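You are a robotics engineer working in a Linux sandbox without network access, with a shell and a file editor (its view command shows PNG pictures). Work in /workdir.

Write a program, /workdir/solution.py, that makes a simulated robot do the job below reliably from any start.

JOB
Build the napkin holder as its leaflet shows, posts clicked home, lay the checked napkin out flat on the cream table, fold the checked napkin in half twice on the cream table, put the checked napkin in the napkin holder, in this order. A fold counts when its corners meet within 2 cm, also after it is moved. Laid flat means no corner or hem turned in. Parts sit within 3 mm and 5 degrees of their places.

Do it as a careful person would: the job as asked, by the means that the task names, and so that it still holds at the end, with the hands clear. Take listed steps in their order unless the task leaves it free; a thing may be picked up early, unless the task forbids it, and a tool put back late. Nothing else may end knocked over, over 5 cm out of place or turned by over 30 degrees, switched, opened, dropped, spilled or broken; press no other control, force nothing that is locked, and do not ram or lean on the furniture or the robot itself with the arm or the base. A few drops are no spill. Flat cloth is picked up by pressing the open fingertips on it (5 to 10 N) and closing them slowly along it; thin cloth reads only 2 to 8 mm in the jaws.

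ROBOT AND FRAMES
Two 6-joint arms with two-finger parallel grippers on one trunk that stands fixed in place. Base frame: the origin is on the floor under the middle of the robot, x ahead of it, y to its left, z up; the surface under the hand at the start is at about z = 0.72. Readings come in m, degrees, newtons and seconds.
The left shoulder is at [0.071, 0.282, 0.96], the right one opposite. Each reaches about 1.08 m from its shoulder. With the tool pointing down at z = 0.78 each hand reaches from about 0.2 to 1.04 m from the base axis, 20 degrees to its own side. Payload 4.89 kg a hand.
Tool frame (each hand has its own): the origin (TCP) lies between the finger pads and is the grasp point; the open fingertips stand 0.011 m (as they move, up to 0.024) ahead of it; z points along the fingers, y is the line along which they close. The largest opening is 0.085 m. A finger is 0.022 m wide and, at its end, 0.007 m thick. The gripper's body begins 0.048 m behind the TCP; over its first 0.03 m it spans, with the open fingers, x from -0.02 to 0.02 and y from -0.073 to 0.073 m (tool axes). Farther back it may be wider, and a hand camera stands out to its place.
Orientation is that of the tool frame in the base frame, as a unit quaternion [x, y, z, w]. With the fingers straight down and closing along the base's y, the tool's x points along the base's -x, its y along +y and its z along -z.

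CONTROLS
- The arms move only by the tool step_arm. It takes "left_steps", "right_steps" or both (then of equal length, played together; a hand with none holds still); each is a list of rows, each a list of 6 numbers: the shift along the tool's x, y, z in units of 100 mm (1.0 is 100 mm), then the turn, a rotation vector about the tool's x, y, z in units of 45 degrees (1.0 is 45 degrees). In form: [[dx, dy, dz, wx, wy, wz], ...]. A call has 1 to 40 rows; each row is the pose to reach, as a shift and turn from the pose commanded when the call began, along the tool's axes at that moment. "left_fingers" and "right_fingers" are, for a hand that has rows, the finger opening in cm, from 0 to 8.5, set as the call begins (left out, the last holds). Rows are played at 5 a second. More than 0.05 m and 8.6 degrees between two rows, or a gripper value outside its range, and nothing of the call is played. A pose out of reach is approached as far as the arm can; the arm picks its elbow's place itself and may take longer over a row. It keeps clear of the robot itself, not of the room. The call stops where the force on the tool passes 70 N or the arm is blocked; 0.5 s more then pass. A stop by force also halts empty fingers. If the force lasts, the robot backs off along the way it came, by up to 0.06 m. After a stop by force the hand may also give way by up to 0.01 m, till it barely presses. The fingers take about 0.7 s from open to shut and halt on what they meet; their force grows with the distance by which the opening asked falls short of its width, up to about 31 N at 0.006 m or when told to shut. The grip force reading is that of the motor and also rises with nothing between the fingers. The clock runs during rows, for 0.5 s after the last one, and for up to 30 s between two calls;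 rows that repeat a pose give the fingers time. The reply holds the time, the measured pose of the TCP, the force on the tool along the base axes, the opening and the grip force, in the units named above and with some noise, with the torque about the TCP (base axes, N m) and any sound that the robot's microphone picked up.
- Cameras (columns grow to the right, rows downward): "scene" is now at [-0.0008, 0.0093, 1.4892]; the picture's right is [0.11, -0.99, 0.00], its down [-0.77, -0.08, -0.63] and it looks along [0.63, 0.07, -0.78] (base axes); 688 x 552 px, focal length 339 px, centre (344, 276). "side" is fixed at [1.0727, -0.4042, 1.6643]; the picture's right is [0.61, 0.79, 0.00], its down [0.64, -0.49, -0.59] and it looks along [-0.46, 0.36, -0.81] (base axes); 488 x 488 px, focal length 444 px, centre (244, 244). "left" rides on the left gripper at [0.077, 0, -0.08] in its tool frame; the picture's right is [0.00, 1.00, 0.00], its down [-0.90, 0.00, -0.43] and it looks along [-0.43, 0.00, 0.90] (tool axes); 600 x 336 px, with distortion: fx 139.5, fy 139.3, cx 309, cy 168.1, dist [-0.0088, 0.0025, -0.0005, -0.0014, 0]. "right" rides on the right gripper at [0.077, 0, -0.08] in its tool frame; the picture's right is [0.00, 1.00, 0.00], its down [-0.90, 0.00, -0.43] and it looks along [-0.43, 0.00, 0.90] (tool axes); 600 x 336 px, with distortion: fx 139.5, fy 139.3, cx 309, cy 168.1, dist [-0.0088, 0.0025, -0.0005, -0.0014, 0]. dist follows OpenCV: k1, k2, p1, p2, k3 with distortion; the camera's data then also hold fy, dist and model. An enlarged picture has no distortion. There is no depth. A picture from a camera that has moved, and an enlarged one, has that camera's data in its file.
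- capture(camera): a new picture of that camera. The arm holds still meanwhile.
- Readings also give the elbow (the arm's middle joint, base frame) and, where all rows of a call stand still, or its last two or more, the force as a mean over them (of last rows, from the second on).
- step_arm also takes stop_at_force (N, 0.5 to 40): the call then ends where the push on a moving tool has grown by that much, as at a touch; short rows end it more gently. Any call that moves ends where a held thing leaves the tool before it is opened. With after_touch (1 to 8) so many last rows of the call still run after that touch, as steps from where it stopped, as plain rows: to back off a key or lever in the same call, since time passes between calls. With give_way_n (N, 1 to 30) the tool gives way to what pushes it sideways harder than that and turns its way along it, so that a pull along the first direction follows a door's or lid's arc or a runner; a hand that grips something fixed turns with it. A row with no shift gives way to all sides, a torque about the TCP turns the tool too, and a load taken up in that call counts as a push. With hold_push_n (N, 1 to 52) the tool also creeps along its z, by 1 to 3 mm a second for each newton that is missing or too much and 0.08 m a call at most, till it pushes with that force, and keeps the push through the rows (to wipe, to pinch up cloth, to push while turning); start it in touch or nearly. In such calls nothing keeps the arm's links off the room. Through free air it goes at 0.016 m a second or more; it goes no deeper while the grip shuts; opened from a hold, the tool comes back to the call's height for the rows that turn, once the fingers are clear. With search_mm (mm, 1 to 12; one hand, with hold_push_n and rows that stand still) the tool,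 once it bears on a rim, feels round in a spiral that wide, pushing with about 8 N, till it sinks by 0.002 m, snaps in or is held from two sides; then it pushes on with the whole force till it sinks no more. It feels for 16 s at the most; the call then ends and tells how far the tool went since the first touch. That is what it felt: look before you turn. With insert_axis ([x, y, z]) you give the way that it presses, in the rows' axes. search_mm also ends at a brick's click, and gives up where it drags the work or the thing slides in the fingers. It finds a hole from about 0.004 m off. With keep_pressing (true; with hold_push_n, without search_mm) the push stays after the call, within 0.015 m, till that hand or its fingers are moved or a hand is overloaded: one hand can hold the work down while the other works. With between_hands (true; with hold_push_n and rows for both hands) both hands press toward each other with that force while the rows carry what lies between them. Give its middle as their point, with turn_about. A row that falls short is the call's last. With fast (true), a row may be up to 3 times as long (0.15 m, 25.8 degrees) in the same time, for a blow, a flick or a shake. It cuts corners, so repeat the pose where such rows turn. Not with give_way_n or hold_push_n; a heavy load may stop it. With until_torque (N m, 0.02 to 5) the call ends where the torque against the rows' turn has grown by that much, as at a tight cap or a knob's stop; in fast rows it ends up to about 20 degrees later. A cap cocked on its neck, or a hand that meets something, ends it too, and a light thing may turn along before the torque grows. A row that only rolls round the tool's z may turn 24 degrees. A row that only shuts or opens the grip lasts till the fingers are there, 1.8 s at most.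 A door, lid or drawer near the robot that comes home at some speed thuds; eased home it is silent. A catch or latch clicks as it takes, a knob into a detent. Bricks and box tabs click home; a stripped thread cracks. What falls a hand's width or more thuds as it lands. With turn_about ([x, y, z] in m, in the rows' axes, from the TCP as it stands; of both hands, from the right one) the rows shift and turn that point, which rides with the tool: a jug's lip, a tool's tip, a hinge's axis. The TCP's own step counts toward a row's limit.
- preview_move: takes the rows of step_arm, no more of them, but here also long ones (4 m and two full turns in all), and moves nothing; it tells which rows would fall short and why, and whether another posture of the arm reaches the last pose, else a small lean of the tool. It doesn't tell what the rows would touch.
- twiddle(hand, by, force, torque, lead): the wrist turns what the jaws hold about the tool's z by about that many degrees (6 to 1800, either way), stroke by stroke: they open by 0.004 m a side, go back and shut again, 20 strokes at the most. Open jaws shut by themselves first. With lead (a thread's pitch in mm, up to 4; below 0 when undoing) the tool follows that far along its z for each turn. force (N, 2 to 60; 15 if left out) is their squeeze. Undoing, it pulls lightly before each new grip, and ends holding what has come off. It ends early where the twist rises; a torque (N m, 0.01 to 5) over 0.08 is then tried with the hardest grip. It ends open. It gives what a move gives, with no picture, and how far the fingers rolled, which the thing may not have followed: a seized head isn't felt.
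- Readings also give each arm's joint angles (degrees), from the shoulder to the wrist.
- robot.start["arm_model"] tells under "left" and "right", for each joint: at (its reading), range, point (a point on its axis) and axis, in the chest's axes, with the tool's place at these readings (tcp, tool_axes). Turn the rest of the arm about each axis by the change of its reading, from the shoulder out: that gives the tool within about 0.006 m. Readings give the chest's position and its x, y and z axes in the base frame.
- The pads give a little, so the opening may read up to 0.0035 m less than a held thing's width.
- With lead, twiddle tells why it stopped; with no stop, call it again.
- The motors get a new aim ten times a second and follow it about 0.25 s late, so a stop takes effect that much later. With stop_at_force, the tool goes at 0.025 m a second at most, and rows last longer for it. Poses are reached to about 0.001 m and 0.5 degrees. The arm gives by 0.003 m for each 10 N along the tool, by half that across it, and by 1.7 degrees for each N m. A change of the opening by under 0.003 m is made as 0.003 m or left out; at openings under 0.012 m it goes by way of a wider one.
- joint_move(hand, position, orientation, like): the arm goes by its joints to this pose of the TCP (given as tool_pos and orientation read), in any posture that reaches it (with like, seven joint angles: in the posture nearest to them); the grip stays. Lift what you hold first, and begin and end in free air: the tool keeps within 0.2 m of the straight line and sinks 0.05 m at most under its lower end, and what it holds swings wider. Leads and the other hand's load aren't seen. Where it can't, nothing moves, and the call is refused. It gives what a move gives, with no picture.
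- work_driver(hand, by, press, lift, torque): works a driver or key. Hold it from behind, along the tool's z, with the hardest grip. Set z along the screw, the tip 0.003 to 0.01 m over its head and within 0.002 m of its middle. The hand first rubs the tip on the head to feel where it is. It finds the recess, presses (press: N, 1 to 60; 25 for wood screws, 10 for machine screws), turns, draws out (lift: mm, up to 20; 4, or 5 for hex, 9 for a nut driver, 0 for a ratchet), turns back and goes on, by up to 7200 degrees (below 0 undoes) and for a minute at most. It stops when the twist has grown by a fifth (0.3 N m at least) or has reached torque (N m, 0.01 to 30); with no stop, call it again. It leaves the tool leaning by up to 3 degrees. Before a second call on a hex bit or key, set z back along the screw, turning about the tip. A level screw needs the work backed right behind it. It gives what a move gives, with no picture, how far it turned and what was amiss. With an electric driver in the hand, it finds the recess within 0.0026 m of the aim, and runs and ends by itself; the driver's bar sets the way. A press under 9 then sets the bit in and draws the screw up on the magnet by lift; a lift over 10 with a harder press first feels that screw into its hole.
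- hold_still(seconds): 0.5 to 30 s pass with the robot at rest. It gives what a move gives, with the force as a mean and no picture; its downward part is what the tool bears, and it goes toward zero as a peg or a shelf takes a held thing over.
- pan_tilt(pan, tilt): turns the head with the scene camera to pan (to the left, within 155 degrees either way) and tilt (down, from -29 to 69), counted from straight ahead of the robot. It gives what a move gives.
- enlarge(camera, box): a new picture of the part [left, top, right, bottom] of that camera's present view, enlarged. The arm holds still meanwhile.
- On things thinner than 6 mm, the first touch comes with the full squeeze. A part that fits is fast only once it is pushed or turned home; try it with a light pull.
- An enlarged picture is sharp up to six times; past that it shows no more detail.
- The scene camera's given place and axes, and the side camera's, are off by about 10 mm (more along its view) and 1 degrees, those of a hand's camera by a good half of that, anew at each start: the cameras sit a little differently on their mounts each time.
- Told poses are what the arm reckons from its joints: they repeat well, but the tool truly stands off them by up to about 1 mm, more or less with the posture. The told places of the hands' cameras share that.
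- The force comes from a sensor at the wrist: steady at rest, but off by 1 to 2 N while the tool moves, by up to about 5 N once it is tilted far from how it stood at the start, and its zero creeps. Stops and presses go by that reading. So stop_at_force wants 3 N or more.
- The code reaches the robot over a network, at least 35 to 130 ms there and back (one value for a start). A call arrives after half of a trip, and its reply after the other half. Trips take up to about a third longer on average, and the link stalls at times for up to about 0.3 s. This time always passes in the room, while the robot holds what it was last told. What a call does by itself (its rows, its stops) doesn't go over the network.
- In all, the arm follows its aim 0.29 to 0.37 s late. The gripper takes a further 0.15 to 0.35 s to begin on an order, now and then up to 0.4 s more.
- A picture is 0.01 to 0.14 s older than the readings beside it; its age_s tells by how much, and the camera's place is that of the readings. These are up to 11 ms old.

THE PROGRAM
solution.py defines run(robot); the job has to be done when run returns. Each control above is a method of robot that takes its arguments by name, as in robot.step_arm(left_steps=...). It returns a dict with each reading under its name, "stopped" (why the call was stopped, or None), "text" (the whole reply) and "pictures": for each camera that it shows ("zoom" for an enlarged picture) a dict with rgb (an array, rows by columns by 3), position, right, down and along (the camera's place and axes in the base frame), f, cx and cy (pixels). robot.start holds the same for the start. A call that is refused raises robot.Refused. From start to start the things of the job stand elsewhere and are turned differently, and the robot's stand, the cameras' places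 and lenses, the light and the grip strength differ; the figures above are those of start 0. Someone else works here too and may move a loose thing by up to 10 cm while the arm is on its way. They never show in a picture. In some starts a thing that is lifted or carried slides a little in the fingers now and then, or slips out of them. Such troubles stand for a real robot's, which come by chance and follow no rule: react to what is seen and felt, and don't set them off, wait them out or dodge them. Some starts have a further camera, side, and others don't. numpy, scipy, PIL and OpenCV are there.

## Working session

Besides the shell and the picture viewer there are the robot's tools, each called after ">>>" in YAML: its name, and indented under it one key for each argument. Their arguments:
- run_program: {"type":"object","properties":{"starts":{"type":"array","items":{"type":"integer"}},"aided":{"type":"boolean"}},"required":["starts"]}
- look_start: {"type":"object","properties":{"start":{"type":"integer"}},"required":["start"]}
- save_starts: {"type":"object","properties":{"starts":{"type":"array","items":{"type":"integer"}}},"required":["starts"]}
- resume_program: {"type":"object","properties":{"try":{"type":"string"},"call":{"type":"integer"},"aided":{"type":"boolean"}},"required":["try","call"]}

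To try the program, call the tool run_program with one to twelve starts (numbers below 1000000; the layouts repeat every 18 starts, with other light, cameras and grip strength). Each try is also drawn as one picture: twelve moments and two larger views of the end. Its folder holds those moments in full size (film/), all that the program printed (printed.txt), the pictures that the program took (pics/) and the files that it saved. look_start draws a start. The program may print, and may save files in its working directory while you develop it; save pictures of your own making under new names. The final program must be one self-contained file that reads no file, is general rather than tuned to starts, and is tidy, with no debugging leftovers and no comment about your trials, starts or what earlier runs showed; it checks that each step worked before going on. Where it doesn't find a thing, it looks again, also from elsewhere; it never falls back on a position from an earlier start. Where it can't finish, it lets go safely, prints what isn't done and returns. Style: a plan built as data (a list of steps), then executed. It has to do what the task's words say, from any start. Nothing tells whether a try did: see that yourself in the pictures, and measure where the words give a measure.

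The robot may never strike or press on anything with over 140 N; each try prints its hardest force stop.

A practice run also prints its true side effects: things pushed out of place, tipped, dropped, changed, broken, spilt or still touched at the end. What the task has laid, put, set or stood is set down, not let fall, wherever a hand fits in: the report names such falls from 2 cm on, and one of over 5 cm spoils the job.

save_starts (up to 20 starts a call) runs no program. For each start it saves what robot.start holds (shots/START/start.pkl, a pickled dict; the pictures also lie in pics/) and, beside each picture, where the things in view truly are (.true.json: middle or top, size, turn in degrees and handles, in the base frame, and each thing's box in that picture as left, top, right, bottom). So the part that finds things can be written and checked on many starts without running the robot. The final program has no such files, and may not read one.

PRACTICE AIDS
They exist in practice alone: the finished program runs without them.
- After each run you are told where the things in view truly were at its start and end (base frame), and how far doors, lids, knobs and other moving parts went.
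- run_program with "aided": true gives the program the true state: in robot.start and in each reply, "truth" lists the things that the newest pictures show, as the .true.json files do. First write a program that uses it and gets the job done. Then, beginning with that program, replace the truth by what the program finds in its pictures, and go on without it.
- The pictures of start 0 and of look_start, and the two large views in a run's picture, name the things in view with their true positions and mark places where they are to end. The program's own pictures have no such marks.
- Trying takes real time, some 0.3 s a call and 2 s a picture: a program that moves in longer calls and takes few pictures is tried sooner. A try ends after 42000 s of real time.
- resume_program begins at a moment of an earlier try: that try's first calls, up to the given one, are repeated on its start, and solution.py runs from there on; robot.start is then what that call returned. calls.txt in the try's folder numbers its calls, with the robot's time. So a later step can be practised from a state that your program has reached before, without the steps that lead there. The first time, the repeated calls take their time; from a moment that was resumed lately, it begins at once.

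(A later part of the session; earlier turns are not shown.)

>>> run_program:
  starts: [96,97,98,99,100,101,102,103,104,105,106,107]
  aided: true

```text
start 96: the program ran to its end; ended at 2205 s after 1044 calls; force stops 0; side effects: none; picture: runs/063_start96/film.png
truly, at the start (base frame, m): oak slat middle [0.463, -0.109, 0.736], turned -85.0 degrees; oak slat middle [0.417, -0.185, 0.736], turned -86.0 degrees; oak slat middle [0.662, -0.269, 0.736], turned 4.0 degrees; oak slat middle [0.663, -0.315, 0.736], turned 0.0 degrees; grooved post middle [0.491, -0.285, 0.735], turned -89.0 degrees; grooved post middle [0.452, -0.356, 0.735], turned 29.0 degrees; grooved post middle [0.591, -0.437, 0.735], turned -60.0 degrees; grooved post middle [0.675, -0.445, 0.735], turned -15.0 degrees; checked napkin middle [0.677, 0.295, 0.739], its own corners [[0.61, 0.307, 0.721], [0.7, 0.212, 0.721], [0.733, 0.374, 0.738], [0.628, 0.419, 0.721]], 23% lying open; cream table top [0.735, -0.42, 0.72], turned -90.0 degrees; napkin holder top [0.64, -0.105, 0.732], turned -90.0 degrees; napkin holder leaflet middle [0.904, -0.429, 0.853], turned -84.0 degrees; napkin holder middle [0.64, -0.105, 0.73], turned -90.0 degrees
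truly, at the end (base frame, m): oak slat middle [0.612, -0.27, 0.76], turned 0.0 degrees; oak slat middle [0.612, -0.49, 0.76], turned 0.0 degrees; oak slat middle [0.503, -0.379, 0.76], turned -90.0 degrees; oak slat middle [0.722, -0.38, 0.76], turned 90.0 degrees; grooved post middle [0.502, -0.49, 0.756], turned 1.0 degrees; grooved post middle [0.502, -0.27, 0.756], turned -180.0 degrees; grooved post middle [0.722, -0.49, 0.756], turned 90.0 degrees; grooved post middle [0.722, -0.27, 0.756], turned -89.0 degrees; checked napkin middle [0.536, 0.041, 0.724], its own corners [[0.469, 0.272, 0.725], [0.647, 0.046, 0.725], [0.491, -0.196, 0.73], [0.625, 0.037, 0.721]], 43% lying open; cream table top [0.735, -0.42, 0.72], turned -90.0 degrees; napkin holder top [0.612, -0.38, 0.732], turned -90.0 degrees
truly, parts that move: left front window handle turns from 0 (shut) to 90 (open) degrees: 0 at the start, 0 to 0 on the way, 0 at the end
put the napkin in the holder: once more
fold the napkin in half again: the quarters do not meet
TIME UP

start 97: the program ran to its end; ended at 2083 s after 958 calls; force stops 0; side effects: none; picture: runs/063_start97/film.png
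truly, at the start (base frame, m): oak slat middle [0.28, -0.111, 0.736], turned -94.0 degrees; oak slat middle [0.234, -0.118, 0.736], turned 96.0 degrees; oak slat middle [0.431, -0.274, 0.736], turned -1.0 degrees; oak slat middle [0.463, -0.315, 0.736], turned 0.0 degrees; grooved post middle [0.349, -0.465, 0.735], turned 113.0 degrees; grooved post middle [0.281, -0.339, 0.735], turned -110.0 degrees; grooved post middle [0.453, -0.394, 0.735], turned -45.0 degrees; grooved post middle [0.252, -0.271, 0.735], turned 173.0 degrees; checked napkin middle [0.447, 0.315, 0.741], its own corners [[0.399, 0.328, 0.722], [0.473, 0.229, 0.721], [0.461, 0.373, 0.746], [0.404, 0.431, 0.722]], 21% lying open; cream table top [0.535, -0.42, 0.72], turned -90.0 degrees; napkin holder top [0.44, -0.105, 0.732], turned -90.0 degrees; napkin holder leaflet middle [0.684, -0.355, 0.853], turned -91.0 degrees; napkin holder middle [0.44, -0.105, 0.73], turned -90.0 degrees
truly, at the end (base frame, m): oak slat middle [0.441, 0.006, 0.76], turned -180.0 degrees; oak slat middle [0.33, -0.104, 0.76], turned -90.0 degrees; oak slat middle [0.439, -0.215, 0.76], turned 0.0 degrees; oak slat middle [0.55, -0.105, 0.76], turned 90.0 degrees; grooved post middle [0.55, -0.215, 0.756], turned 89.0 degrees; grooved post middle [0.33, 0.005, 0.756], turned 0.0 degrees; grooved post middle [0.55, 0.005, 0.756], turned 90.0 degrees; grooved post middle [0.33, -0.215, 0.756], turned 89.0 degrees; checked napkin middle [0.544, 0.313, 0.729], its own corners [[0.571, 0.082, 0.721], [0.603, 0.325, 0.721], [0.497, 0.507, 0.725], [0.58, 0.326, 0.721]], 33% lying open; cream table top [0.535, -0.42, 0.72], turned -90.0 degrees; napkin holder top [0.44, -0.105, 0.732], turned -90.0 degrees; child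 t-shirt middle [0.457, -0.85, 0.742], its own corners (two of the hem, then the upper outer ends) [[0.407, -0.873, 0.723], [0.461, -0.844, 0.722], [0.49, -0.912, 0.721], [0.413, -0.735, 0.722]], the middle of its top edge [0.502, -0.815, 0.722], 22% lying open
put the napkin in the holder: once more
TIME UP

start 98: the program ran to its end; ended at 2230 s after 1093 calls; force stops 0; side effects: none; picture: runs/063_start98/film.png
truly, at the start (base frame, m): oak slat middle [0.535, -0.064, 0.736], turned -90.0 degrees; oak slat middle [0.493, -0.062, 0.736], turned -86.0 degrees; oak slat middle [0.672, -0.224, 0.736], turned 3.0 degrees; oak slat middle [0.727, -0.264, 0.736], turned -1.0 degrees; grooved post middle [0.52, -0.358, 0.735], turned 124.0 degrees; grooved post middle [0.81, -0.308, 0.735], turned -119.0 degrees; grooved post middle [0.513, -0.221, 0.735], turned 125.0 degrees; grooved post middle [0.595, -0.311, 0.735], turned 78.0 degrees; checked napkin middle [0.7, 0.368, 0.74], its own corners [[0.651, 0.406, 0.721], [0.686, 0.28, 0.721], [0.783, 0.413, 0.75], [0.718, 0.492, 0.721]], 21% lying open; cream table top [0.785, -0.37, 0.72], turned -90.0 degrees; napkin holder top [0.69, -0.055, 0.732], turned -90.0 degrees; napkin holder leaflet middle [0.981, -0.334, 0.853], turned -98.0 degrees; napkin holder middle [0.69, -0.055, 0.73], turned -90.0 degrees
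truly, at the end (base frame, m): oak slat middle [0.66, -0.265, 0.76], turned 0.0 degrees; oak slat middle [0.659, -0.486, 0.76], turned 0.0 degrees; oak slat middle [0.55, -0.374, 0.76], turned -90.0 degrees; oak slat middle [0.769, -0.375, 0.76], turned 90.0 degrees; grooved post middle [0.77, -0.265, 0.756], turned 179.0 degrees; grooved post middle [0.549, -0.485, 0.756], turned 0.0 degrees; grooved post middle [0.55, -0.265, 0.756], turned -180.0 degrees; grooved post middle [0.769, -0.485, 0.756], turned 180.0 degrees; checked napkin middle [0.72, 0.027, 0.722], its own corners [[0.917, 0.148, 0.721], [0.598, 0.203, 0.737], [0.526, -0.1, 0.721], [0.834, -0.16, 0.73]], 93% lying open; cream table top [0.785, -0.37, 0.72], turned -90.0 degrees; napkin holder top [0.659, -0.375, 0.732], turned -90.0 degrees
truly, parts that move: left front window handle turns from 0 (shut) to 90 (open) degrees: 0 at the start, 0 to 0 on the way, 0 at the end
fold the napkin in half again: the quarters do not meet
TIME UP

start 99: the program ran to its end; ended at 2252 s after 1019 calls; force stops 2, the hardest at 89 N; side effects: none; picture: runs/063_start99/film.png
truly, at the start (base frame, m): oak slat middle [0.331, 0.16, 0.736], turned 90.0 degrees; oak slat middle [0.282, 0.166, 0.736], turned -102.0 degrees; oak slat middle [0.518, -0.016, 0.736], turned 4.0 degrees; oak slat middle [0.513, -0.129, 0.736], turned 29.0 degrees; grooved post middle [0.407, -0.273, 0.735], turned 31.0 degrees; grooved post middle [0.356, -0.192, 0.735], turned -154.0 degrees; grooved post middle [0.325, -0.008, 0.735], turned -26.0 degrees; grooved post middle [0.323, -0.083, 0.735], turned 136.0 degrees; checked napkin middle [0.484, 0.549, 0.739], its own corners [[0.437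, 0.563, 0.731], [0.495, 0.455, 0.724], [0.521, 0.632, 0.739], [0.471, 0.677, 0.721]], 17% lying open; cream table top [0.585, -0.17, 0.72], turned -90.0 degrees; napkin holder top [0.49, 0.145, 0.732], turned -90.0 degrees; napkin holder leaflet middle [0.784, -0.056, 0.853], turned -81.0 degrees; napkin holder middle [0.49, 0.145, 0.73], turned -90.0 degrees
truly, at the end (base frame, m): oak slat middle [0.465, -0.189, 0.76], turned -1.0 degrees; oak slat middle [0.463, -0.41, 0.76], turned 180.0 degrees; oak slat middle [0.354, -0.299, 0.76], turned -91.0 degrees; oak slat middle [0.573, -0.3, 0.76], turned 89.0 degrees; grooved post middle [0.575, -0.191, 0.756], turned 180.0 degrees; grooved post middle [0.353, -0.409, 0.756], turned 0.0 degrees; grooved post middle [0.355, -0.189, 0.756], turned -90.0 degrees; grooved post middle [0.573, -0.411, 0.756], turned 89.0 degrees; checked napkin middle [0.438, 0.06, 0.725], its own corners [[0.568, -0.027, 0.729], [0.306, -0.018, 0.722], [0.298, -0.017, 0.723], [0.576, -0.016, 0.732]], 42% lying open; cream table top [0.585, -0.17, 0.72], turned -90.0 degrees; napkin holder top [0.464, -0.3, 0.732], turned -91.0 degrees; brass hinge middle [0.372, 0.96, 0.769], turned -90.0 degrees; shutter rail middle [0.525, 0.96, 0.816], turned -90.0 degrees; locking peg middle [0.428, 0.96, 0.751], turned -90.0 degrees; child t-shirt middle [0.507, -0.6, 0.742], its own corners (two of the hem, then the upper outer ends) [[0.457, -0.623, 0.723], [0.511, -0.594, 0.722], [0.539, -0.662, 0.721], [0.463, -0.485, 0.722]], the middle of its top edge [0.552, -0.565, 0.722], 22% lying open; folded t-shirt middle [0.43, -0.985, 0.751], turned -89.0 degrees
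put the napkin in the holder: once more
fold the napkin in half again: the fingers did not catch all the layers
fold the napkin in half again: the napkin does not lie as it should, or not within reach
TIME UP

start 100: the program ran to its end; ended at 2206 s after 998 calls; force stops 0; side effects: none; picture: runs/063_start100/film.png
truly, at the start (base frame, m): oak slat middle [0.68, -0.293, 0.736], turned -88.0 degrees; oak slat middle [0.626, -0.261, 0.736], turned -96.0 degrees; oak slat middle [0.819, -0.468, 0.736], turned -6.0 degrees; oak slat middle [0.829, -0.65, 0.736], turned -43.0 degrees; grooved post middle [0.691, -0.556, 0.735], turned -12.0 degrees; grooved post middle [0.809, -0.534, 0.735], turned -86.0 degrees; grooved post middle [0.64, -0.457, 0.735], turned 176.0 degrees; grooved post middle [0.655, -0.703, 0.735], turned 157.0 degrees; checked napkin middle [0.83, 0.104, 0.741], its own corners [[0.788, 0.104, 0.735], [0.884, 0.021, 0.722], [0.775, 0.104, 0.765], [0.743, 0.212, 0.721]], 16% lying open; cream table top [0.935, -0.62, 0.72], turned -90.0 degrees; napkin holder top [0.84, -0.305, 0.732], turned -90.0 degrees
truly, at the end (base frame, m): oak slat middle [0.817, -0.303, 0.76], turned -1.0 degrees; oak slat middle [0.815, -0.524, 0.76], turned 0.0 degrees; oak slat middle [0.707, -0.412, 0.76], turned -90.0 degrees; oak slat middle [0.926, -0.414, 0.76], turned 90.0 degrees; grooved post middle [0.706, -0.523, 0.756], turned -90.0 degrees; grooved post middle [0.928, -0.304, 0.756], turned 179.0 degrees; grooved post middle [0.926, -0.524, 0.756], turned 180.0 degrees; grooved post middle [0.708, -0.303, 0.756], turned 89.0 degrees; checked napkin middle [0.79, 0.016, 0.723], its own corners [[0.972, 0.155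, 0.728], [0.9, -0.139, 0.732], [0.609, -0.127, 0.731], [0.676, 0.15, 0.721]], 86% lying open; cream table top [0.935, -0.62, 0.72], turned -90.0 degrees; napkin holder top [0.817, -0.414, 0.732], turned -90.0 degrees
fold the napkin in half again: the quarters do not meet
TIME UP

start 101: the program ran to its end; ended at 2295 s after 1032 calls; force stops 0; side effects: none; picture: runs/063_start101/film.png
truly, at the start (base frame, m): oak slat middle [0.658, -0.176, 0.736], turned -90.0 degrees; oak slat middle [0.62, -0.31, 0.736], turned -91.0 degrees; oak slat middle [0.843, -0.387, 0.736], turned 10.0 degrees; oak slat middle [0.838, -0.555, 0.736], turned -152.0 degrees; grooved post middle [0.665, -0.618, 0.735], turned -56.0 degrees; grooved post middle [0.702, -0.531, 0.735], turned 2.0 degrees; grooved post middle [0.791, -0.447, 0.744], turned -85.0 degrees; grooved post middle [0.692, -0.428, 0.735], turned 23.0 degrees; checked napkin middle [0.856, 0.144, 0.743], its own corners [[0.797, 0.176, 0.723], [0.845, 0.055, 0.723], [0.957, 0.05, 0.721], [0.863, 0.279, 0.721]], 25% lying open; cream table top [0.935, -0.52, 0.72], turned -90.0 degrees; napkin holder top [0.84, -0.205, 0.732], turned -90.0 degrees
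truly, at the end (base frame, m): oak slat middle [0.814, -0.295, 0.76], turned 0.0 degrees; oak slat middle [0.812, -0.515, 0.76], turned 0.0 degrees; oak slat middle [0.703, -0.404, 0.76], turned -90.0 degrees; oak slat middle [0.922, -0.404, 0.76], turned 90.0 degrees; grooved post middle [0.923, -0.515, 0.756], turned 180.0 degrees; grooved post middle [0.703, -0.295, 0.756], turned 179.0 degrees; grooved post middle [0.923, -0.295, 0.756], turned 180.0 degrees; grooved post middle [0.703, -0.515, 0.756], turned -91.0 degrees; checked napkin middle [0.836, 0.007, 0.725], its own corners [[0.892, -0.226, 0.722], [0.738, 0.042, 0.731], [0.852, 0.24, 0.728], [0.708, -0.008, 0.721]], 40% lying open; cream table top [0.935, -0.52, 0.72], turned -90.0 degrees; napkin holder top [0.813, -0.405, 0.732], turned -90.0 degrees
fold the napkin in half again: the quarters do not meet
fold the napkin in half again: the quarters do not meet
TIME UP

start 102: the program ran to its end; ended at 2106 s after 943 calls; force stops 0; side effects: none; picture: runs/063_start102/film.png
truly, at the start (base frame, m): oak slat middle [0.612, 0.096, 0.736], turned -91.0 degrees; oak slat middle [0.576, 0.049, 0.736], turned -91.0 degrees; oak slat middle [0.854, -0.122, 0.736], turned -178.0 degrees; oak slat middle [0.864, -0.258, 0.736], turned 160.0 degrees; grooved post middle [0.593, -0.279, 0.735], turned 143.0 degrees; grooved post middle [0.72, -0.332, 0.735], turned -21.0 degrees; grooved post middle [0.604, -0.161, 0.735], turned -122.0 degrees; grooved post middle [0.696, -0.247, 0.735], turned 72.0 degrees; checked napkin middle [0.781, 0.406, 0.74], its own corners [[0.71, 0.413, 0.721], [0.793, 0.307, 0.722], [0.918, 0.425, 0.721], [0.73, 0.524, 0.721]], 25% lying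 open; cream table top [0.885, -0.27, 0.72], turned -90.0 degrees; napkin holder top [0.79, 0.045, 0.732], turned -90.0 degrees; napkin holder middle [0.79, 0.045, 0.73], turned -90.0 degrees
truly, at the end (base frame, m): oak slat middle [0.762, -0.282, 0.76], turned 0.0 degrees; oak slat middle [0.76, -0.503, 0.76], turned 0.0 degrees; oak slat middle [0.652, -0.391, 0.76], turned 90.0 degrees; oak slat middle [0.871, -0.392, 0.76], turned -90.0 degrees; grooved post middle [0.652, -0.281, 0.756], turned 180.0 degrees; grooved post middle [0.651, -0.501, 0.756], turned 90.0 degrees; grooved post middle [0.871, -0.503, 0.756], turned -91.0 degrees; grooved post middle [0.872, -0.283, 0.756], turned -180.0 degrees; checked napkin middle [0.702, 0.025, 0.724], its own corners [[0.805, 0.154, 0.721], [0.504, 0.101, 0.706], [0.766, 0.127, 0.724], [0.831, -0.149, 0.734]], 49% lying open; cream table top [0.885, -0.27, 0.72], turned -90.0 degrees; napkin holder top [0.761, -0.392, 0.732], turned -90.0 degrees
put the napkin in the holder: the napkin does not lie neatly in the holder
TIME UP

start 103: the program ran to its end; ended at 2395 s after 1009 calls; force stops 0; side effects: none; picture: runs/063_start103/film.png
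truly, at the start (base frame, m): oak slat middle [0.737, 0.072, 0.736], turned -90.0 degrees; oak slat middle [0.691, 0.088, 0.736], turned -86.0 degrees; oak slat middle [0.927, -0.212, 0.736], turned -176.0 degrees; oak slat middle [0.916, -0.137, 0.736], turned 167.0 degrees; grooved post middle [0.754, -0.136, 0.744], turned -85.0 degrees; grooved post middle [0.742, -0.278, 0.735], turned -118.0 degrees; grooved post middle [0.748, -0.334, 0.735], turned 35.0 degrees; grooved post middle [0.674, -0.138, 0.735], turned 145.0 degrees; checked napkin middle [0.894, 0.387, 0.741], its own corners [[0.839, 0.386, 0.723], [0.945, 0.301, 0.722], [0.872, 0.421, 0.758], [0.827, 0.497, 0.721]], 17% lying open; cream table top [0.985, -0.27, 0.72], turned -90.0 degrees; napkin holder top [0.89, 0.045, 0.732], turned -90.0 degrees
truly, at the end (base frame, m): oak slat middle [0.758, -0.285, 0.76], turned -1.0 degrees; oak slat middle [0.756, -0.506, 0.76], turned 0.0 degrees; oak slat middle [0.867, -0.396, 0.76], turned -90.0 degrees; oak slat middle [0.648, -0.394, 0.76], turned -90.0 degrees; grooved post middle [0.868, -0.286, 0.756], turned -91.0 degrees; grooved post middle [0.646, -0.505, 0.756], turned -90.0 degrees; grooved post middle [0.648, -0.285, 0.756], turned -180.0 degrees; grooved post middle [0.866, -0.506, 0.756], turned 180.0 degrees; checked napkin middle [0.829, 0.02, 0.725], its own corners [[0.887, 0.107, 0.73], [0.96, -0.154, 0.721], [0.919, 0.142, 0.721], [0.621, 0.069, 0.731]], 47% lying open; cream table top [0.985, -0.27, 0.72], turned -90.0 degrees; napkin holder top [0.757, -0.396, 0.732], turned -90.0 degrees
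TIME UP

start 104: the program ran to its end; ended at 2407 s after 1124 calls; force stops 0; side effects: none; picture: runs/063_start104/film.png
truly, at the start (base frame, m): oak slat middle [0.44, -0.432, 0.736], turned -89.0 degrees; oak slat middle [0.397, -0.439, 0.736], turned -95.0 degrees; oak slat middle [0.568, -0.67, 0.736], turned -180.0 degrees; oak slat middle [0.652, -0.801, 0.736], turned -26.0 degrees; grooved post middle [0.496, -0.865, 0.735], turned -134.0 degrees; grooved post middle [0.383, -0.745, 0.735], turned 87.0 degrees; grooved post middle [0.414, -0.668, 0.735], turned -66.0 degrees; grooved post middle [0.49, -0.771, 0.735], turned 56.0 degrees; checked napkin middle [0.57, -0.096, 0.745], its own corners [[0.505, -0.086, 0.723], [0.595, -0.186, 0.726], [0.684, -0.106, 0.721], [0.544, 0.03, 0.722]], 24% lying open; cream table top [0.685, -0.77, 0.72], turned -90.0 degrees; napkin holder top [0.59, -0.455, 0.732], turned -90.0 degrees; shutter rail middle [0.625, 0.36, 0.816], turned -90.0 degrees
truly, at the end (base frame, m): oak slat middle [0.59, -0.344, 0.76], turned 0.0 degrees; oak slat middle [0.59, -0.564, 0.76], turned 0.0 degrees; oak slat middle [0.48, -0.453, 0.76], turned -90.0 degrees; oak slat middle [0.7, -0.455, 0.76], turned 90.0 degrees; grooved post middle [0.7, -0.344, 0.756], turned 90.0 degrees; grooved post middle [0.48, -0.564, 0.756], turned 90.0 degrees; grooved post middle [0.48, -0.344, 0.756], turned 0.0 degrees; grooved post middle [0.7, -0.564, 0.756], turned 178.0 degrees; checked napkin middle [0.539, -0.008, 0.722], its own corners [[0.358, -0.161, 0.726], [0.681, -0.174, 0.729], [0.721, 0.143, 0.721], [0.415, 0.134, 0.722]], 92% lying open; cream table top [0.685, -0.77, 0.72], turned -90.0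 degrees; napkin holder top [0.59, -0.454, 0.732], turned -90.0 degrees; louvre middle [0.495, 1.008, 0.809], turned -90.0 degrees
TIME UP

start 105: the program ran to its end; ended at 2144 s after 960 calls; force stops 0; side effects: none; picture: runs/063_start105/film.png
truly, at the start (base frame, m): oak slat middle [0.669, -0.042, 0.736], turned -91.0 degrees; oak slat middle [0.631, -0.018, 0.736], turned -94.0 degrees; oak slat middle [0.879, -0.386, 0.736], turned 56.0 degrees; oak slat middle [0.866, -0.269, 0.736], turned 3.0 degrees; grooved post middle [0.654, -0.182, 0.735], turned 52.0 degrees; grooved post middle [0.678, -0.248, 0.735], turned -67.0 degrees; grooved post middle [0.742, -0.337, 0.735], turned 57.0 degrees; grooved post middle [0.891, -0.218, 0.735], turned -108.0 degrees; checked napkin middle [0.839, 0.286, 0.74], its own corners [[0.771, 0.317, 0.721], [0.813, 0.192, 0.723], [0.917, 0.321, 0.749], [0.857, 0.408, 0.721]], 25% lying open; cream table top [0.935, -0.37, 0.72], turned -90.0 degrees; napkin holder top [0.84, -0.055, 0.732], turned -90.0 degrees; napkin holder middle [0.84, -0.055, 0.73], turned -90.0 degrees
truly, at the end (base frame, m): oak slat middle [0.811, -0.295, 0.76], turned 180.0 degrees; oak slat middle [0.811, -0.515, 0.76], turned 0.0 degrees; oak slat middle [0.921, -0.405, 0.76], turned 90.0 degrees; oak slat middle [0.702, -0.404, 0.76], turned -90.0 degrees; grooved post middle [0.921, -0.515, 0.756], turned -179.0 degrees; grooved post middle [0.922, -0.295, 0.756], turned 180.0 degrees; grooved post middle [0.701, -0.515, 0.756], turned 180.0 degrees; grooved post middle [0.702, -0.295, 0.756], turned 180.0 degrees; checked napkin middle [0.764, -0.029, 0.73], its own corners [[0.738, 0.065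, 0.722], [0.77, 0.051, 0.722], [0.759, -0.205, 0.723], [0.765, -0.196, 0.732]], 30% lying open; cream table top [0.935, -0.37, 0.72], turned -90.0 degrees; napkin holder top [0.811, -0.405, 0.732], turned -90.0 degrees
click the far left post home: the fingers did not shut on the part
put the napkin in the holder: once more
TIME UP

start 106: the program ran to its end; ended at 2500 s after 1196 calls; force stops 0; side effects: none; picture: runs/063_start106/film.png
truly, at the start (base frame, m): oak slat middle [0.374, 0.002, 0.736], turned -88.0 degrees; oak slat middle [0.326, -0.004, 0.736], turned -81.0 degrees; oak slat middle [0.554, -0.183, 0.736], turned 1.0 degrees; oak slat middle [0.588, -0.219, 0.736], turned -2.0 degrees; grooved post middle [0.526, -0.322, 0.735], turned 172.0 degrees; grooved post middle [0.519, -0.401, 0.735], turned -72.0 degrees; grooved post middle [0.34, -0.163, 0.735], turned -143.0 degrees; grooved post middle [0.412, -0.275, 0.735], turned -113.0 degrees; checked napkin middle [0.569, 0.338, 0.741], its own corners [[0.517, 0.345, 0.734], [0.577, 0.25, 0.722], [0.649, 0.351, 0.721], [0.518, 0.461, 0.721]], 20% lying open; cream table top [0.635, -0.32, 0.72], turned -90.0 degrees; napkin holder top [0.54, -0.005, 0.732], turned -90.0 degrees; napkin holder leaflet middle [0.821, -0.305, 0.853], turned -93.0 degrees; napkin holder middle [0.54, -0.005, 0.73], turned -90.0 degrees
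truly, at the end (base frame, m): oak slat middle [0.516, -0.124, 0.76], turned 179.0 degrees; oak slat middle [0.511, -0.345, 0.76], turned -1.0 degrees; oak slat middle [0.404, -0.232, 0.76], turned -91.0 degrees; oak slat middle [0.623, -0.237, 0.76], turned 89.0 degrees; grooved post middle [0.626, -0.127, 0.756], turned 178.0 degrees; grooved post middle [0.621, -0.347, 0.756], turned 88.0 degrees; grooved post middle [0.406, -0.122, 0.756], turned -2.0 degrees; grooved post middle [0.401, -0.342, 0.756], turned -1.0 degrees; checked napkin middle [0.622, 0.19, 0.722], its own corners [[0.452, 0.035, 0.729], [0.775, 0.022, 0.723], [0.794, 0.343, 0.726], [0.498, 0.337, 0.721]], 94% lying open; cream table top [0.635, -0.32, 0.72], turned -90.0 degrees; napkin holder top [0.514, -0.235, 0.732], turned -91.0 degrees; child t-shirt middle [0.557, -0.75, 0.742], its own corners (two of the hem, then the upper outer ends) [[0.507, -0.773, 0.723], [0.561, -0.744, 0.722], [0.589, -0.812, 0.721], [0.513, -0.635, 0.722]], the middle of its top edge [0.602, -0.715, 0.722], 22% lying open
TIME UP

start 107: the program ran to its end; ended at 2105 s after 921 calls; force stops 0; side effects: none; picture: runs/063_start107/film.png
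truly, at the start (base frame, m): oak slat middle [0.572, 0.032, 0.736], turned -93.0 degrees; oak slat middle [0.522, 0.031, 0.736], turned -88.0 degrees; oak slat middle [0.754, -0.173, 0.736], turned 4.0 degrees; oak slat middle [0.737, -0.322, 0.736], turned 163.0 degrees; grooved post middle [0.778, -0.244, 0.735], turned 4.0 degrees; grooved post middle [0.54, -0.166, 0.735], turned 39.0 degrees; grooved post middle [0.649, -0.24, 0.744], turned -77.0 degrees; grooved post middle [0.541, -0.312, 0.735], turned -130.0 degrees; checked napkin middle [0.707, 0.383, 0.74], its own corners [[0.657, 0.366, 0.732], [0.755, 0.291, 0.722], [0.669, 0.362, 0.759], [0.631, 0.48, 0.721]], 17% lying open; cream table top [0.835, -0.32, 0.72], turned -90.0 degrees; napkin holder top [0.74, -0.005, 0.732], turned -90.0 degrees; napkin holder middle [0.74, -0.005, 0.73], turned -90.0 degrees
truly, at the end (base frame, m): oak slat middle [0.709, -0.288, 0.76], turned -1.0 degrees; oak slat middle [0.705, -0.509, 0.76], turned -1.0 degrees; oak slat middle [0.597, -0.396, 0.76], turned -91.0 degrees; oak slat middle [0.817, -0.4, 0.76], turned -91.0 degrees; grooved post middle [0.815, -0.51, 0.756], turned 178.0 degrees; grooved post middle [0.599, -0.287, 0.756], turned -91.0 degrees; grooved post middle [0.819, -0.29, 0.756], turned 179.0 degrees; grooved post middle [0.595, -0.506, 0.756], turned 89.0 degrees; checked napkin middle [0.705, 0.044, 0.726], its own corners [[0.737, 0.279, 0.722], [0.605, 0.033, 0.721], [0.754, -0.192, 0.73], [0.584, 0.041, 0.721]], 37% lying open; cream table top [0.835, -0.32, 0.72], turned -90.0 degrees; napkin holder top [0.707, -0.398, 0.732], turned -91.0 degrees
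fold the napkin in half again: the quarters do not meet
TIME UP
```

```bash
cd /workdir && mkdir -p tmp/v063 && cp src/*.py tmp/v063/ && cat rs.py && python3 rs.py 063 v
```

```text
"""round statistics: rs.py RUN [v]"""
import sys,re,glob,collections,numpy as np
def rounds(d):
    out=[]; cur=None; last=None; stage=''
    for l in open(d+'/log.txt'):
        if l.startswith('#'): real=int(re.search(r'real=(\d+)',l)[1]); continue
        l=l[6:].strip()
        if l.startswith('STEP'): stage=l; cur=None
        m=re.match(r'plan (cone|tri|sq) (\S+) (\S+) (flip)? ?(scrape)? ?(\w+) push (\d+) spin (\S+) way (\S+) run (\S+)',l)
        if m: cur=dict(shape=m[1],flip=bool(m[4]),scrape=bool(m[5]),holds=m[6],push=int(m[7]),spin=int(m[8]),way=int(m[9]),run=float(m[10]),before=last,after=[],trouble=None,real=real,dir=d); out.append(cur)
        m=re.match(r'cloth (\d+) #(\d+) a=(\S+) box=(\S+)( gap=(\S+))?',l)
        if m:
            last=dict(n=int(m[1]),call=int(m[2]),a=float(m[3]),gap=float(m[6]) if m[6] else None,line=l)
            if cur: cur['after'].append(last)
        if l.startswith('pinch') and cur: cur['pinch']=[x[0] for x in eval(l[6:])]
        if l.startswith('span') and cur: cur['span']=[float(x) for x in l.split()[1:]]
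        if l.startswith('TROUBLE') and cur and not cur['after']: cur['trouble']=l[8:]
    return out
if __name__=='__main__':
    A=[]
    for d in sorted(glob.glob(f'runs/{sys.argv[1]}_*')):
        R=rounds(d); A+=R
        if len(sys.argv)>2: print(d[-2:],' '.join((r['shape'][0] if r['shape']!='sq' else ('F' if r['flip'] else '')+r['holds']+('' if r['scrape'] else '~'))+('!' if r['trouble'] else '')+(f":{100*r['after'][0]['a']:.0f}"+(f">{100*r['after'][-1]['a']:.0f}/{1000*(r['after'][-1]['gap'] or 0):.0f}" if len(r['after'])>1 else '') if r['after'] and not r['trouble'] else '') for r in R))
    G=collections.defaultdict(list)
    for r in A:
        if r['shape']=='sq' and r['before']:
            b=r['before']['a']; G[('tri' if b<.62 else '<.8' if b<.8 else '<.93' if b<.93 else 'good','flip' if r['flip'] else '',''.join(sorted(r['holds'])),'scr' if r['scrape'] else '')].append(r)
    for k,v in sorted(G.items()):
        ok=[r for r in v if not r['trouble'] and r['after']]
        print(k,len(v),'fail',len(v)-len(ok),'after',sorted(round(100*r['after'][0]['a']) for r in ok),'bestgap',sorted(round(1000*min(a['gap'] or 1 for a in r['after'])) for r in ok))
00 c:35 c:41 t:53>52/0 db:77>78/67 dd:99 c:37 t:50>47/0 db! c:34 t:32>32/0 t:38 c:19 c:34 t:36 t:33 c:32 t:43>42/0 bd! bb:72>67/113 dd:81 dd:86>85/41 dd:95>78/79 dd:90
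01 c:40 t:49>49/0 bd! bb:99>99/9 c:46 t:55>54/0 db:87>92/28 dd:100 c! c! c! c! c! c! c! c! c! c! c:34 c:42 c:51 t:45>44/0 c:42>42/0 t:45>46/0 c:27 c:37 t:42
02 c:32 t:46>44/0 bd! bb! bd:66>65/135 dd:98>100/7 c! c! c! c! c! c! c! c! c! c! c! c:28 c:33 c:28 c:33 c:31 c:38 c:35 c:38 c:51 t:51
03 c:30 c:47 t:46>45/0 bd:72>74/85 dd:95>95/43 dd:99>98/40 dd:99>88/42 dd:46 c:32 t:43>42/0 c:23 c:40 t:39>38/0 c:34 t:44>43/0 c:27 c:36 c:42 bd! bb! bd:65 c:48 t:47>48/0 db!
04 c:28 c:38 t:46>46/0 db! bb:93>95/20 dd:96>94/33 dd:94>94/32 dd:98>96/35 dd:98>97/39 dd:95>95/42 dd:96>93/44 dd:97>62/86 c:42 t:50 db:85>78/77 dd:94>94/40 dd:96>97/38 dd:97>89/36 dd:96>95/37
05 c:34 c:36 t:60>58/0 dd:99>78/72 dd:99>93/24 dd:101 c! c! c! c! c! c! c! c! c! c! c:27 c:27>26/0 c:28 c:32>32/0 c:30 c:33 c:32 c:33 c:30 c:32 c:30 c:31>31/0 c:30 c:31>31/0
06 c:45 t:51 bd~! bb~! bd~:70 dd~:89 dd~:92>92/39 dd~:96>97/28 dd~:99>99/26 dd~:98>98/23 dd~:96>96/38 dd~:98>96/26 dd~:96>97/24 dd~:97>97/23 dd~:98>98/21 dd~:97>100/19 dd~:97>96/25 dd~:98>98/22 dd~:97>97/25
07 c:30 c:37 t:57>57/0 dd:99>99/7 c! c! c! c! c! c! c! c! c! c! c! c! c! c:22>22/0 c:22 c:22 c:19 c:40 c:47 t:51 t:47 c:24 t:38 t:34 c:27 t:27 t:36
96 c:40 t:47 db:81 dd:98>98/12 dd:100>94/22 dd:98>98/9 c:37 t:44 db:77>80/85 dd:91>89/59 dd:99 c:50 t:47>46/0 bd! bb:47 db! c:33 t:43
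97 c:33 t:50>49/0 bd~:93>99/10 c! c! c! c! c! c! c! c! c! c! c:35 c:32 c:35 c:35 t:36 t:38>36/0 c:27 t:37 t:43 c:36 t:37 t:34 c:33
98 c:50 t:53>51/0 bd:50 bd:87 dd:98>98/8 c! c! c! c! c:38 t:30 t:34 c:28 c:38 t:46>42/0 c:40 t:47>49/0 db! bb:64>65/105 dd:93>81/56 dd:92>87/42 dd:100>88/30 dd:96>96/14
99 c:27 c:29 t:49 db~:76 dd~:86 dd~:98>100/5 c! c! c! c! c! c! c! c! c! c! c! c! c:31 c:36 c:50 t:48 db~! bb~:82 dd~:93>100/9
('<.8', '', 'dd', '') 2 fail 0 after [86, 89] bestgap [40, 56]
('<.8', '', 'dd', 'scr') 8 fail 0 after [81, 90, 93, 94, 95, 98, 99, 99] bestgap [4, 9, 17, 20, 36, 43, 46, 69]
('<.93', '', 'dd', '') 4 fail 0 after [92, 93, 96, 98] bestgap [5, 9, 28, 34]
('<.93', '', 'dd', 'scr') 13 fail 0 after [46, 86, 91, 92, 95, 96, 96, 98, 98, 99, 100, 100, 101] bestgap [5, 8, 8, 10, 12, 12, 14, 14, 37, 38, 41, 41, 1000]
('good', '', 'dd', '') 11 fail 0 after [96, 96, 97, 97, 97, 97, 98, 98, 98, 98, 99] bestgap [16, 19, 21, 21, 22, 23, 23, 24, 24, 26, 33]
('good', '', 'dd', 'scr') 13 fail 0 after [94, 95, 96, 96, 96, 97, 97, 98, 98, 98, 99, 99, 100] bestgap [9, 14, 26, 30, 33, 33, 35, 35, 35, 36, 38, 38, 40]
('tri', '', 'bb', '') 2 fail 1 after [82] bestgap [43]
('tri', '', 'bb', 'scr') 7 fail 2 after [47, 64, 72, 93, 99] bestgap [9, 19, 79, 105, 1000]
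('tri', '', 'bd', '') 5 fail 2 after [70, 76, 93] bestgap [10, 60, 97]
('tri', '', 'bd', 'scr') 20 fail 10 after [50, 65, 66, 72, 77, 77, 81, 85, 87, 87] bestgap [28, 43, 64, 65, 67, 74, 85, 113, 132, 1000]
('tri', '', 'dd', 'scr') 2 fail 0 after [99, 99] bestgap [7, 14]
```

```bash
cd /workdir && for s in 96 97 98 99 100 101 102 105 107; do echo "=== $s"; awk '/STEP fold the napkin in half [0-9]/{p=1} /STEP lay the napkin/{p=0} p&&/>>/' runs/063_start$s/log.txt | grep -E "STEP|cloth|even|variant|FINISHED|TROUBLE|centred|weak|plan " | cut -c7-170; done
```

```text
=== 96
STEP fold the napkin in half 2088
variant bite1 0.08
plan 0.92 spin -2 way 90
centred left -0.001934056353914888
centred right 0.004783781081261275
even [[1.4, 7.7], [0.4, 8.0]] across [ 0.08 -1.  ]
cloth 80 #555 a=0.477 box=0.339x0.159 open=0.47 top=0.74  d=[336, 16, 327, 17, 339, 323] z=[1, 1, 1, 5]
STEP fold the napkin in half again 2302
plan 0.85 spin -1 way 0
centred left -0.003530298931968584
centred right -0.007353125833130682
even [[8.0, 7.6], [-0.4, 6.0]] across [1.   0.02]
cloth 81 #582 a=0.256 box=0.184x0.160 open=0.25 top=0.761  d=[21, 6, 17, 27, 23, 12] z=[3, 4, 4, 1]
STEP put the napkin in the holder 2531
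plan 0.13 spin 0 way 0
cloth 83 #603 a=0.247 box=0.183x0.154 open=0.24 top=0.761  d=[29, 7, 40, 18, 36, 34] z=[16, 14, 15, 13]
cloth 84 #611 a=0.246 box=0.185x0.153 open=0.24 top=0.756  d=[29, 8, 41, 18, 37, 34] z=[16, 14, 15, 13]
FINISHED 2777
TROUBLE once more
STEP fold the napkin in half 4063
variant bite1 0.06
plan 0.88 spin 3 way -90
centred left 0.007208490401520854
centred right -0.0016611606973426936
even [[8.6, -0.6], [5.5, -0.3]] across [0.06 1.  ]
cloth 97 #852 a=0.489 box=0.338x0.167 open=0.48 top=0.742  d=[9, 325, 8, 334, 333, 326] z=[1, 4, 9, 1]
STEP fold the napkin in half again 4230
plan 0.85 spin -2 way 0
centred left -0.001881507074475156
centred right -0.004444794280316801
even [[8.4, 4.2], [None, 2.6]] across [1.   0.04]
cloth 98 #879 a=0.255 box=0.189x0.174 open=0.25 top=0.752  d=[26, 45, 8, 45, 49, 43] z=[3, 0, 7, 1]
TROUBLE the quarters do not meet
=== 97
STEP fold the napkin in half 1475
variant bite1 0.08
plan 1.43 spin 0 way -90
centred left 0.002557546383861597
centred right 0.0013231626641659962
even [[15.8, 9.9], [3.6, 8.0]] across [0.08 1.  ]
cloth 81 #458 a=0.497 box=0.344x0.168 open=0.48 top=0.746  d=[10, 331, 14, 334, 323, 342] z=[1, 4, 9, 1]
STEP fold the napkin in half again 1683
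plan 1.05 spin 30 way -150
centred left 0.005312218012925495
centred right -0.002712552200439985
weak [(0.0031, 13.3), (0.0031, 10.3)]
weak [(0.0031, 13.2), (0.0031, 10.2)]
weak [(0.0065, 0.1), (0.0068, 0.0)]
even [[12.4, 2.2], [0.8, 2.0]] across [1. 0.]
cloth 82 #488 a=0.253 box=0.173x0.167 open=0.26 top=0.753  d=[9, 40, 36, 14, 35, 9] z=[1, 3, 1, 1]
STEP put the napkin in the holder 1900
plan 0.24 spin 65 way -90
cloth 84 #510 a=0.241 box=0.170x0.168 open=0.24 top=0.764  d=[13, 35, 50, 10, 42, 23] z=[15, 20, 13, 13]
cloth 85 #520 a=0.244 box=0.174x0.166 open=0.24 top=0.762  d=[11, 36, 50, 9, 43, 20] z=[15, 19, 13, 13]
FINISHED 2164
TROUBLE once more
=== 98
STEP fold the napkin in half 1615
variant bite1 0.06
plan 0.85 spin 3 way 90
centred left -0.002222324515918881
centred right 0.00468152201864471
even [[-6.9, 11.1], [4.3, -1.3]] across [-0.03 -1.  ]
cloth 77 #460 a=0.497 box=0.338x0.167 open=0.49 top=0.742  d=[319, 26, 331, 15, 343, 306] z=[4, 1, 3, 9]
STEP fold the napkin in half again 1745
plan 0.6 spin 2 way 0
centred left -0.0029009587587579522
centred right -0.0038078697510645788
weak [(0.0067, 4.2)]
weak [(0.0067, 3.7)]
weak [(0.0067, 3.5)]
even [[7.9, 4.9], [9.7, 6.6]] across [ 1.   -0.04]
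cloth 78 #490 a=0.313 box=0.215x0.208 open=0.3 top=0.756  d=[21, 89, 13, 96, 109, 77] z=[1, 1, 1, 1]
TROUBLE the quarters do not meet
=== 99
STEP fold the napkin in half 1820
variant bite1 0.06
plan 0.75 spin -1 way -90
centred left -0.001499519677334413
centred right -0.0004893332039935922
even [[7.8, 8.2], [1.5, 4.2]] across [ 0.04 -1.  ]
cloth 77 #493 a=0.499 box=0.336x0.168 open=0.48 top=0.744  d=[332, 4, 329, 8, 331, 330] z=[1, 1, 4, 8]
STEP fold the napkin in half again 1966
plan 0.59 spin 0 way 0
centred left 0.0015714708302975728
centred right -4.775120706291486e-05
weak [(0.0032, 13.6)]
weak [(0.0032, 13.7)]
weak [(0.0064, 0.4)]
even [[5.9, 11.3], [3.8, -0.8]] across [1. 0.]
cloth 78 #523 a=0.277 box=0.192x0.180 open=0.28 top=0.745  d=[16, 66, 28, 30, 57, 40] z=[1, 5, 1, 5]
STEP put the napkin in the holder 2162
plan 0.13 spin -3 way -1
weak [(0.0023, 11.2)]
weak [(0.0023, 11.8)]
weak [(0.0052, 0.1)]
cloth 80 #547 a=0.253 box=0.178x0.169 open=0.25 top=0.766  d=[12, 39, 57, 26, 51, 31] z=[13, 15, 13, 18]
cloth 81 #557 a=0.256 box=0.183x0.168 open=0.25 top=0.756  d=[12, 39, 59, 30, 50, 35] z=[13, 15, 13, 19]
FINISHED 2505
TROUBLE once more
STEP fold the napkin in half 5258
variant bite1 0.06
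plan 1.13 spin 2 way 90
centred left -0.002692548977368724
centred right 0.0018509694602687249
even [[0.2, 4.6], [1.1, 3.9]] across [-0.03 -1.  ]
cloth 108 #989 a=0.498 box=0.336x0.168 open=0.49 top=0.736  d=[317, 8, 331, 16, 325, 323] z=[16, 2, 3, 12]
STEP fold the napkin in half again 5438
plan 0.59 spin 0 way 0
centred left -0.002674970378880838
centred right -0.0025898141109136417
weak [(0.0644, 4.7)]
weak [(0.0644, 3.8)]
weak [(0.0584, 5.0)]
even [[13.2, 1.8], [-6.1, -1.7]] across [ 1.   -0.01]
TROUBLE the fingers did not catch all the layers
STEP fold the napkin in half again 5681
cloth 109 #1017 a=0.429 box=0.290x0.172 open=0.42 top=0.752  d=[262, 8, 278, 14, 270, 270] z=[9, 2, 3, 12]
TROUBLE the napkin does not lie as it should, or not within reach
=== 100
STEP fold the napkin in half 1711
variant bite1 0.08
plan 1.83 spin 0 way -90
centred left 0.0016127485579028784
centred right 0.0032751843132759824
even [[1.8, 7.2], [3.3, 3.5]] across [0.03 1.  ]
cloth 76 #448 a=0.506 box=0.337x0.168 open=0.5 top=0.735  d=[332, 19, 331, 9, 339, 324] z=[1, 1, 5, 4]
STEP fold the napkin in half again 1848
plan 0.59 spin 0 way 0
centred left -0.004337968177298251
centred right -0.0036524703171363806
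even [[7.6, 5.8], [-1.4, 4.3]] across [1. 0.]
cloth 77 #475 a=0.276 box=0.198x0.191 open=0.27 top=0.749  d=[41, 59, 10, 67, 77, 51] z=[1, 1, 1, 1]
TROUBLE the quarters do not meet
=== 101
STEP fold the napkin in half 1308
variant bite1 0.08
plan 1.79 spin -2 way -90
centred left -0.00018038049187592414
centred right 0.00252651763915559
even [[-4.9, 2.9], [-10.9, 2.9]] across [ 0.02 -1.  ]
cloth 76 #420 a=0.472 box=0.342x0.156 open=0.45 top=0.738  d=[334, 11, 335, 13, 345, 324] z=[7, 1, 1, 1]
STEP fold the napkin in half again 1445
plan 0.84 spin 0 way 0
centred left 0.0029478127383992586
centred right -0.0015212924006390398
even [[5.5, 8.3], [8.9, 12.2]] across [1. 0.]
cloth 77 #447 a=0.301 box=0.219x0.196 open=0.3 top=0.746  d=[35, 114, 23, 87, 104, 103] z=[1, 0, 4, 1]
TROUBLE the quarters do not meet
STEP fold the napkin in half 2680
variant bite1 0.08
plan 1.52 spin 0 way 90
centred left -0.0036545676225494743
centred right 0.0020909854875944553
even [[-6.9, 3.4], [-6.3, 3.1]] across [ 0.03 -1.  ]
cloth 87 #626 a=0.479 box=0.343x0.158 open=0.47 top=0.745  d=[331, 16, 331, 15, 330, 332] z=[3, 3, 1, 7]
STEP fold the napkin in half again 2839
plan 0.84 spin 1 way 0
centred left 0.0021307978556530244
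centred right 0.004142587403527007
even [[6.5, 10.1], [4.2, -2.4]] across [ 1.   -0.01]
cloth 88 #653 a=0.283 box=0.199x0.192 open=0.28 top=0.747  d=[25, 30, 54, 80, 43, 80] z=[1, 1, 2, 11]
TROUBLE the quarters do not meet
=== 102
STEP fold the napkin in half 1880
variant bite1 0.06
plan 1.21 spin 1 way -90
centred left -0.0018620816035280572
centred right 0.0003477878510394539
even [[0.2, 4.6], [0.5, 11.7]] across [ 0.01 -1.  ]
cloth 81 #535 a=0.479 box=0.339x0.160 open=0.46 top=0.748  d=[338, 1, 330, 9, 337, 331] z=[1, 1, 1, 5]
STEP fold the napkin in half again 2017
plan 0.84 spin -1 way 0
centred left 0.002348818059898979
centred right 0.0007866922101299166
weak [(0.0032, 10.0)]
weak [(0.0032, 9.5)]
weak [(0.0061, 0.7)]
even [[5.2, 5.9], [2.1, -3.6]] across [1.   0.01]
cloth 82 #565 a=0.268 box=0.197x0.171 open=0.26 top=0.758  d=[14, 45, 26, 32, 56, 23] z=[6, 3, 3, 1]
STEP put the napkin in the holder 2294
plan 0.13 spin -12 way 0
cloth 84 #586 a=0.265 box=0.191x0.179 open=0.26 top=0.761  d=[5, 65, 46, 21, 66, 19] z=[16, 13, 18, 16]
cloth 85 #594 a=0.270 box=0.190x0.186 open=0.27 top=0.762  d=[6, 65, 35, 31, 66, 30] z=[18, 14, 18, 17]
TROUBLE the napkin does not lie neatly in the holder
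=== 105
STEP fold the napkin in half 1944
variant bite1 0.06
plan 1.76 spin -2 way 90
centred left -0.004098818653303806
centred right -0.0028737287833249746
even [[0.5, 6.2], [-0.8, 6.0]] across [ 0.04 -1.  ]
cloth 89 #546 a=0.526 box=0.340x0.171 open=0.51 top=0.73  d=[5, 331, 6, 329, 333, 327] z=[6, 1, 6, 6]
STEP fold the napkin in half again 2094
plan 0.59 spin 0 way 0
centred left 0.001809806870782073
centred right 0.004875915897430523
even [[1.8, 10.4], [3.4, 0.3]] across [ 1.   -0.01]
cloth 90 #573 a=0.263 box=0.176x0.175 open=0.26 top=0.744  d=[6, 21, 25, 15, 24, 11] z=[5, 1, 1, 1]
STEP put the napkin in the holder 2336
plan 0.13 spin -5 way 0
cloth 92 #594 a=0.255 box=0.178x0.168 open=0.25 top=0.762  d=[7, 10, 12, 23, 13, 21] z=[19, 13, 13, 13]
cloth 93 #602 a=0.261 box=0.178x0.176 open=0.26 top=0.755  d=[7, 18, 12, 32, 21, 30] z=[19, 13, 13, 13]
FINISHED 2604
TROUBLE once more
=== 107
STEP fold the napkin in half 1470
variant bite1 0.08
plan 0.93 spin 5 way -90
centred left 0.0015764112051979957
centred right -0.006383106095325375
weak [(0.0022, 8.7)]
weak [(0.0022, 8.8)]
weak [(0.0067, 0.0)]
even [[9.7, 2.8], [-0.1, 3.2]] across [0.1 1. ]
cloth 76 #423 a=0.514 box=0.339x0.172 open=0.5 top=0.738  d=[13, 334, 14, 336, 339, 332] z=[1, 1, 1, 8]
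STEP fold the napkin in half again 1662
plan 0.6 spin 2 way 0
centred left -0.0010901702362368219
centred right -0.004412311012042072
even [[7.8, 7.3], [7.4, 4.2]] across [ 1.   -0.03]
cloth 77 #450 a=0.290 box=0.200x0.189 open=0.29 top=0.745  d=[67, 23, 49, 9, 45, 70] z=[1, 2, 1, 8]
TROUBLE the quarters do not meet
```

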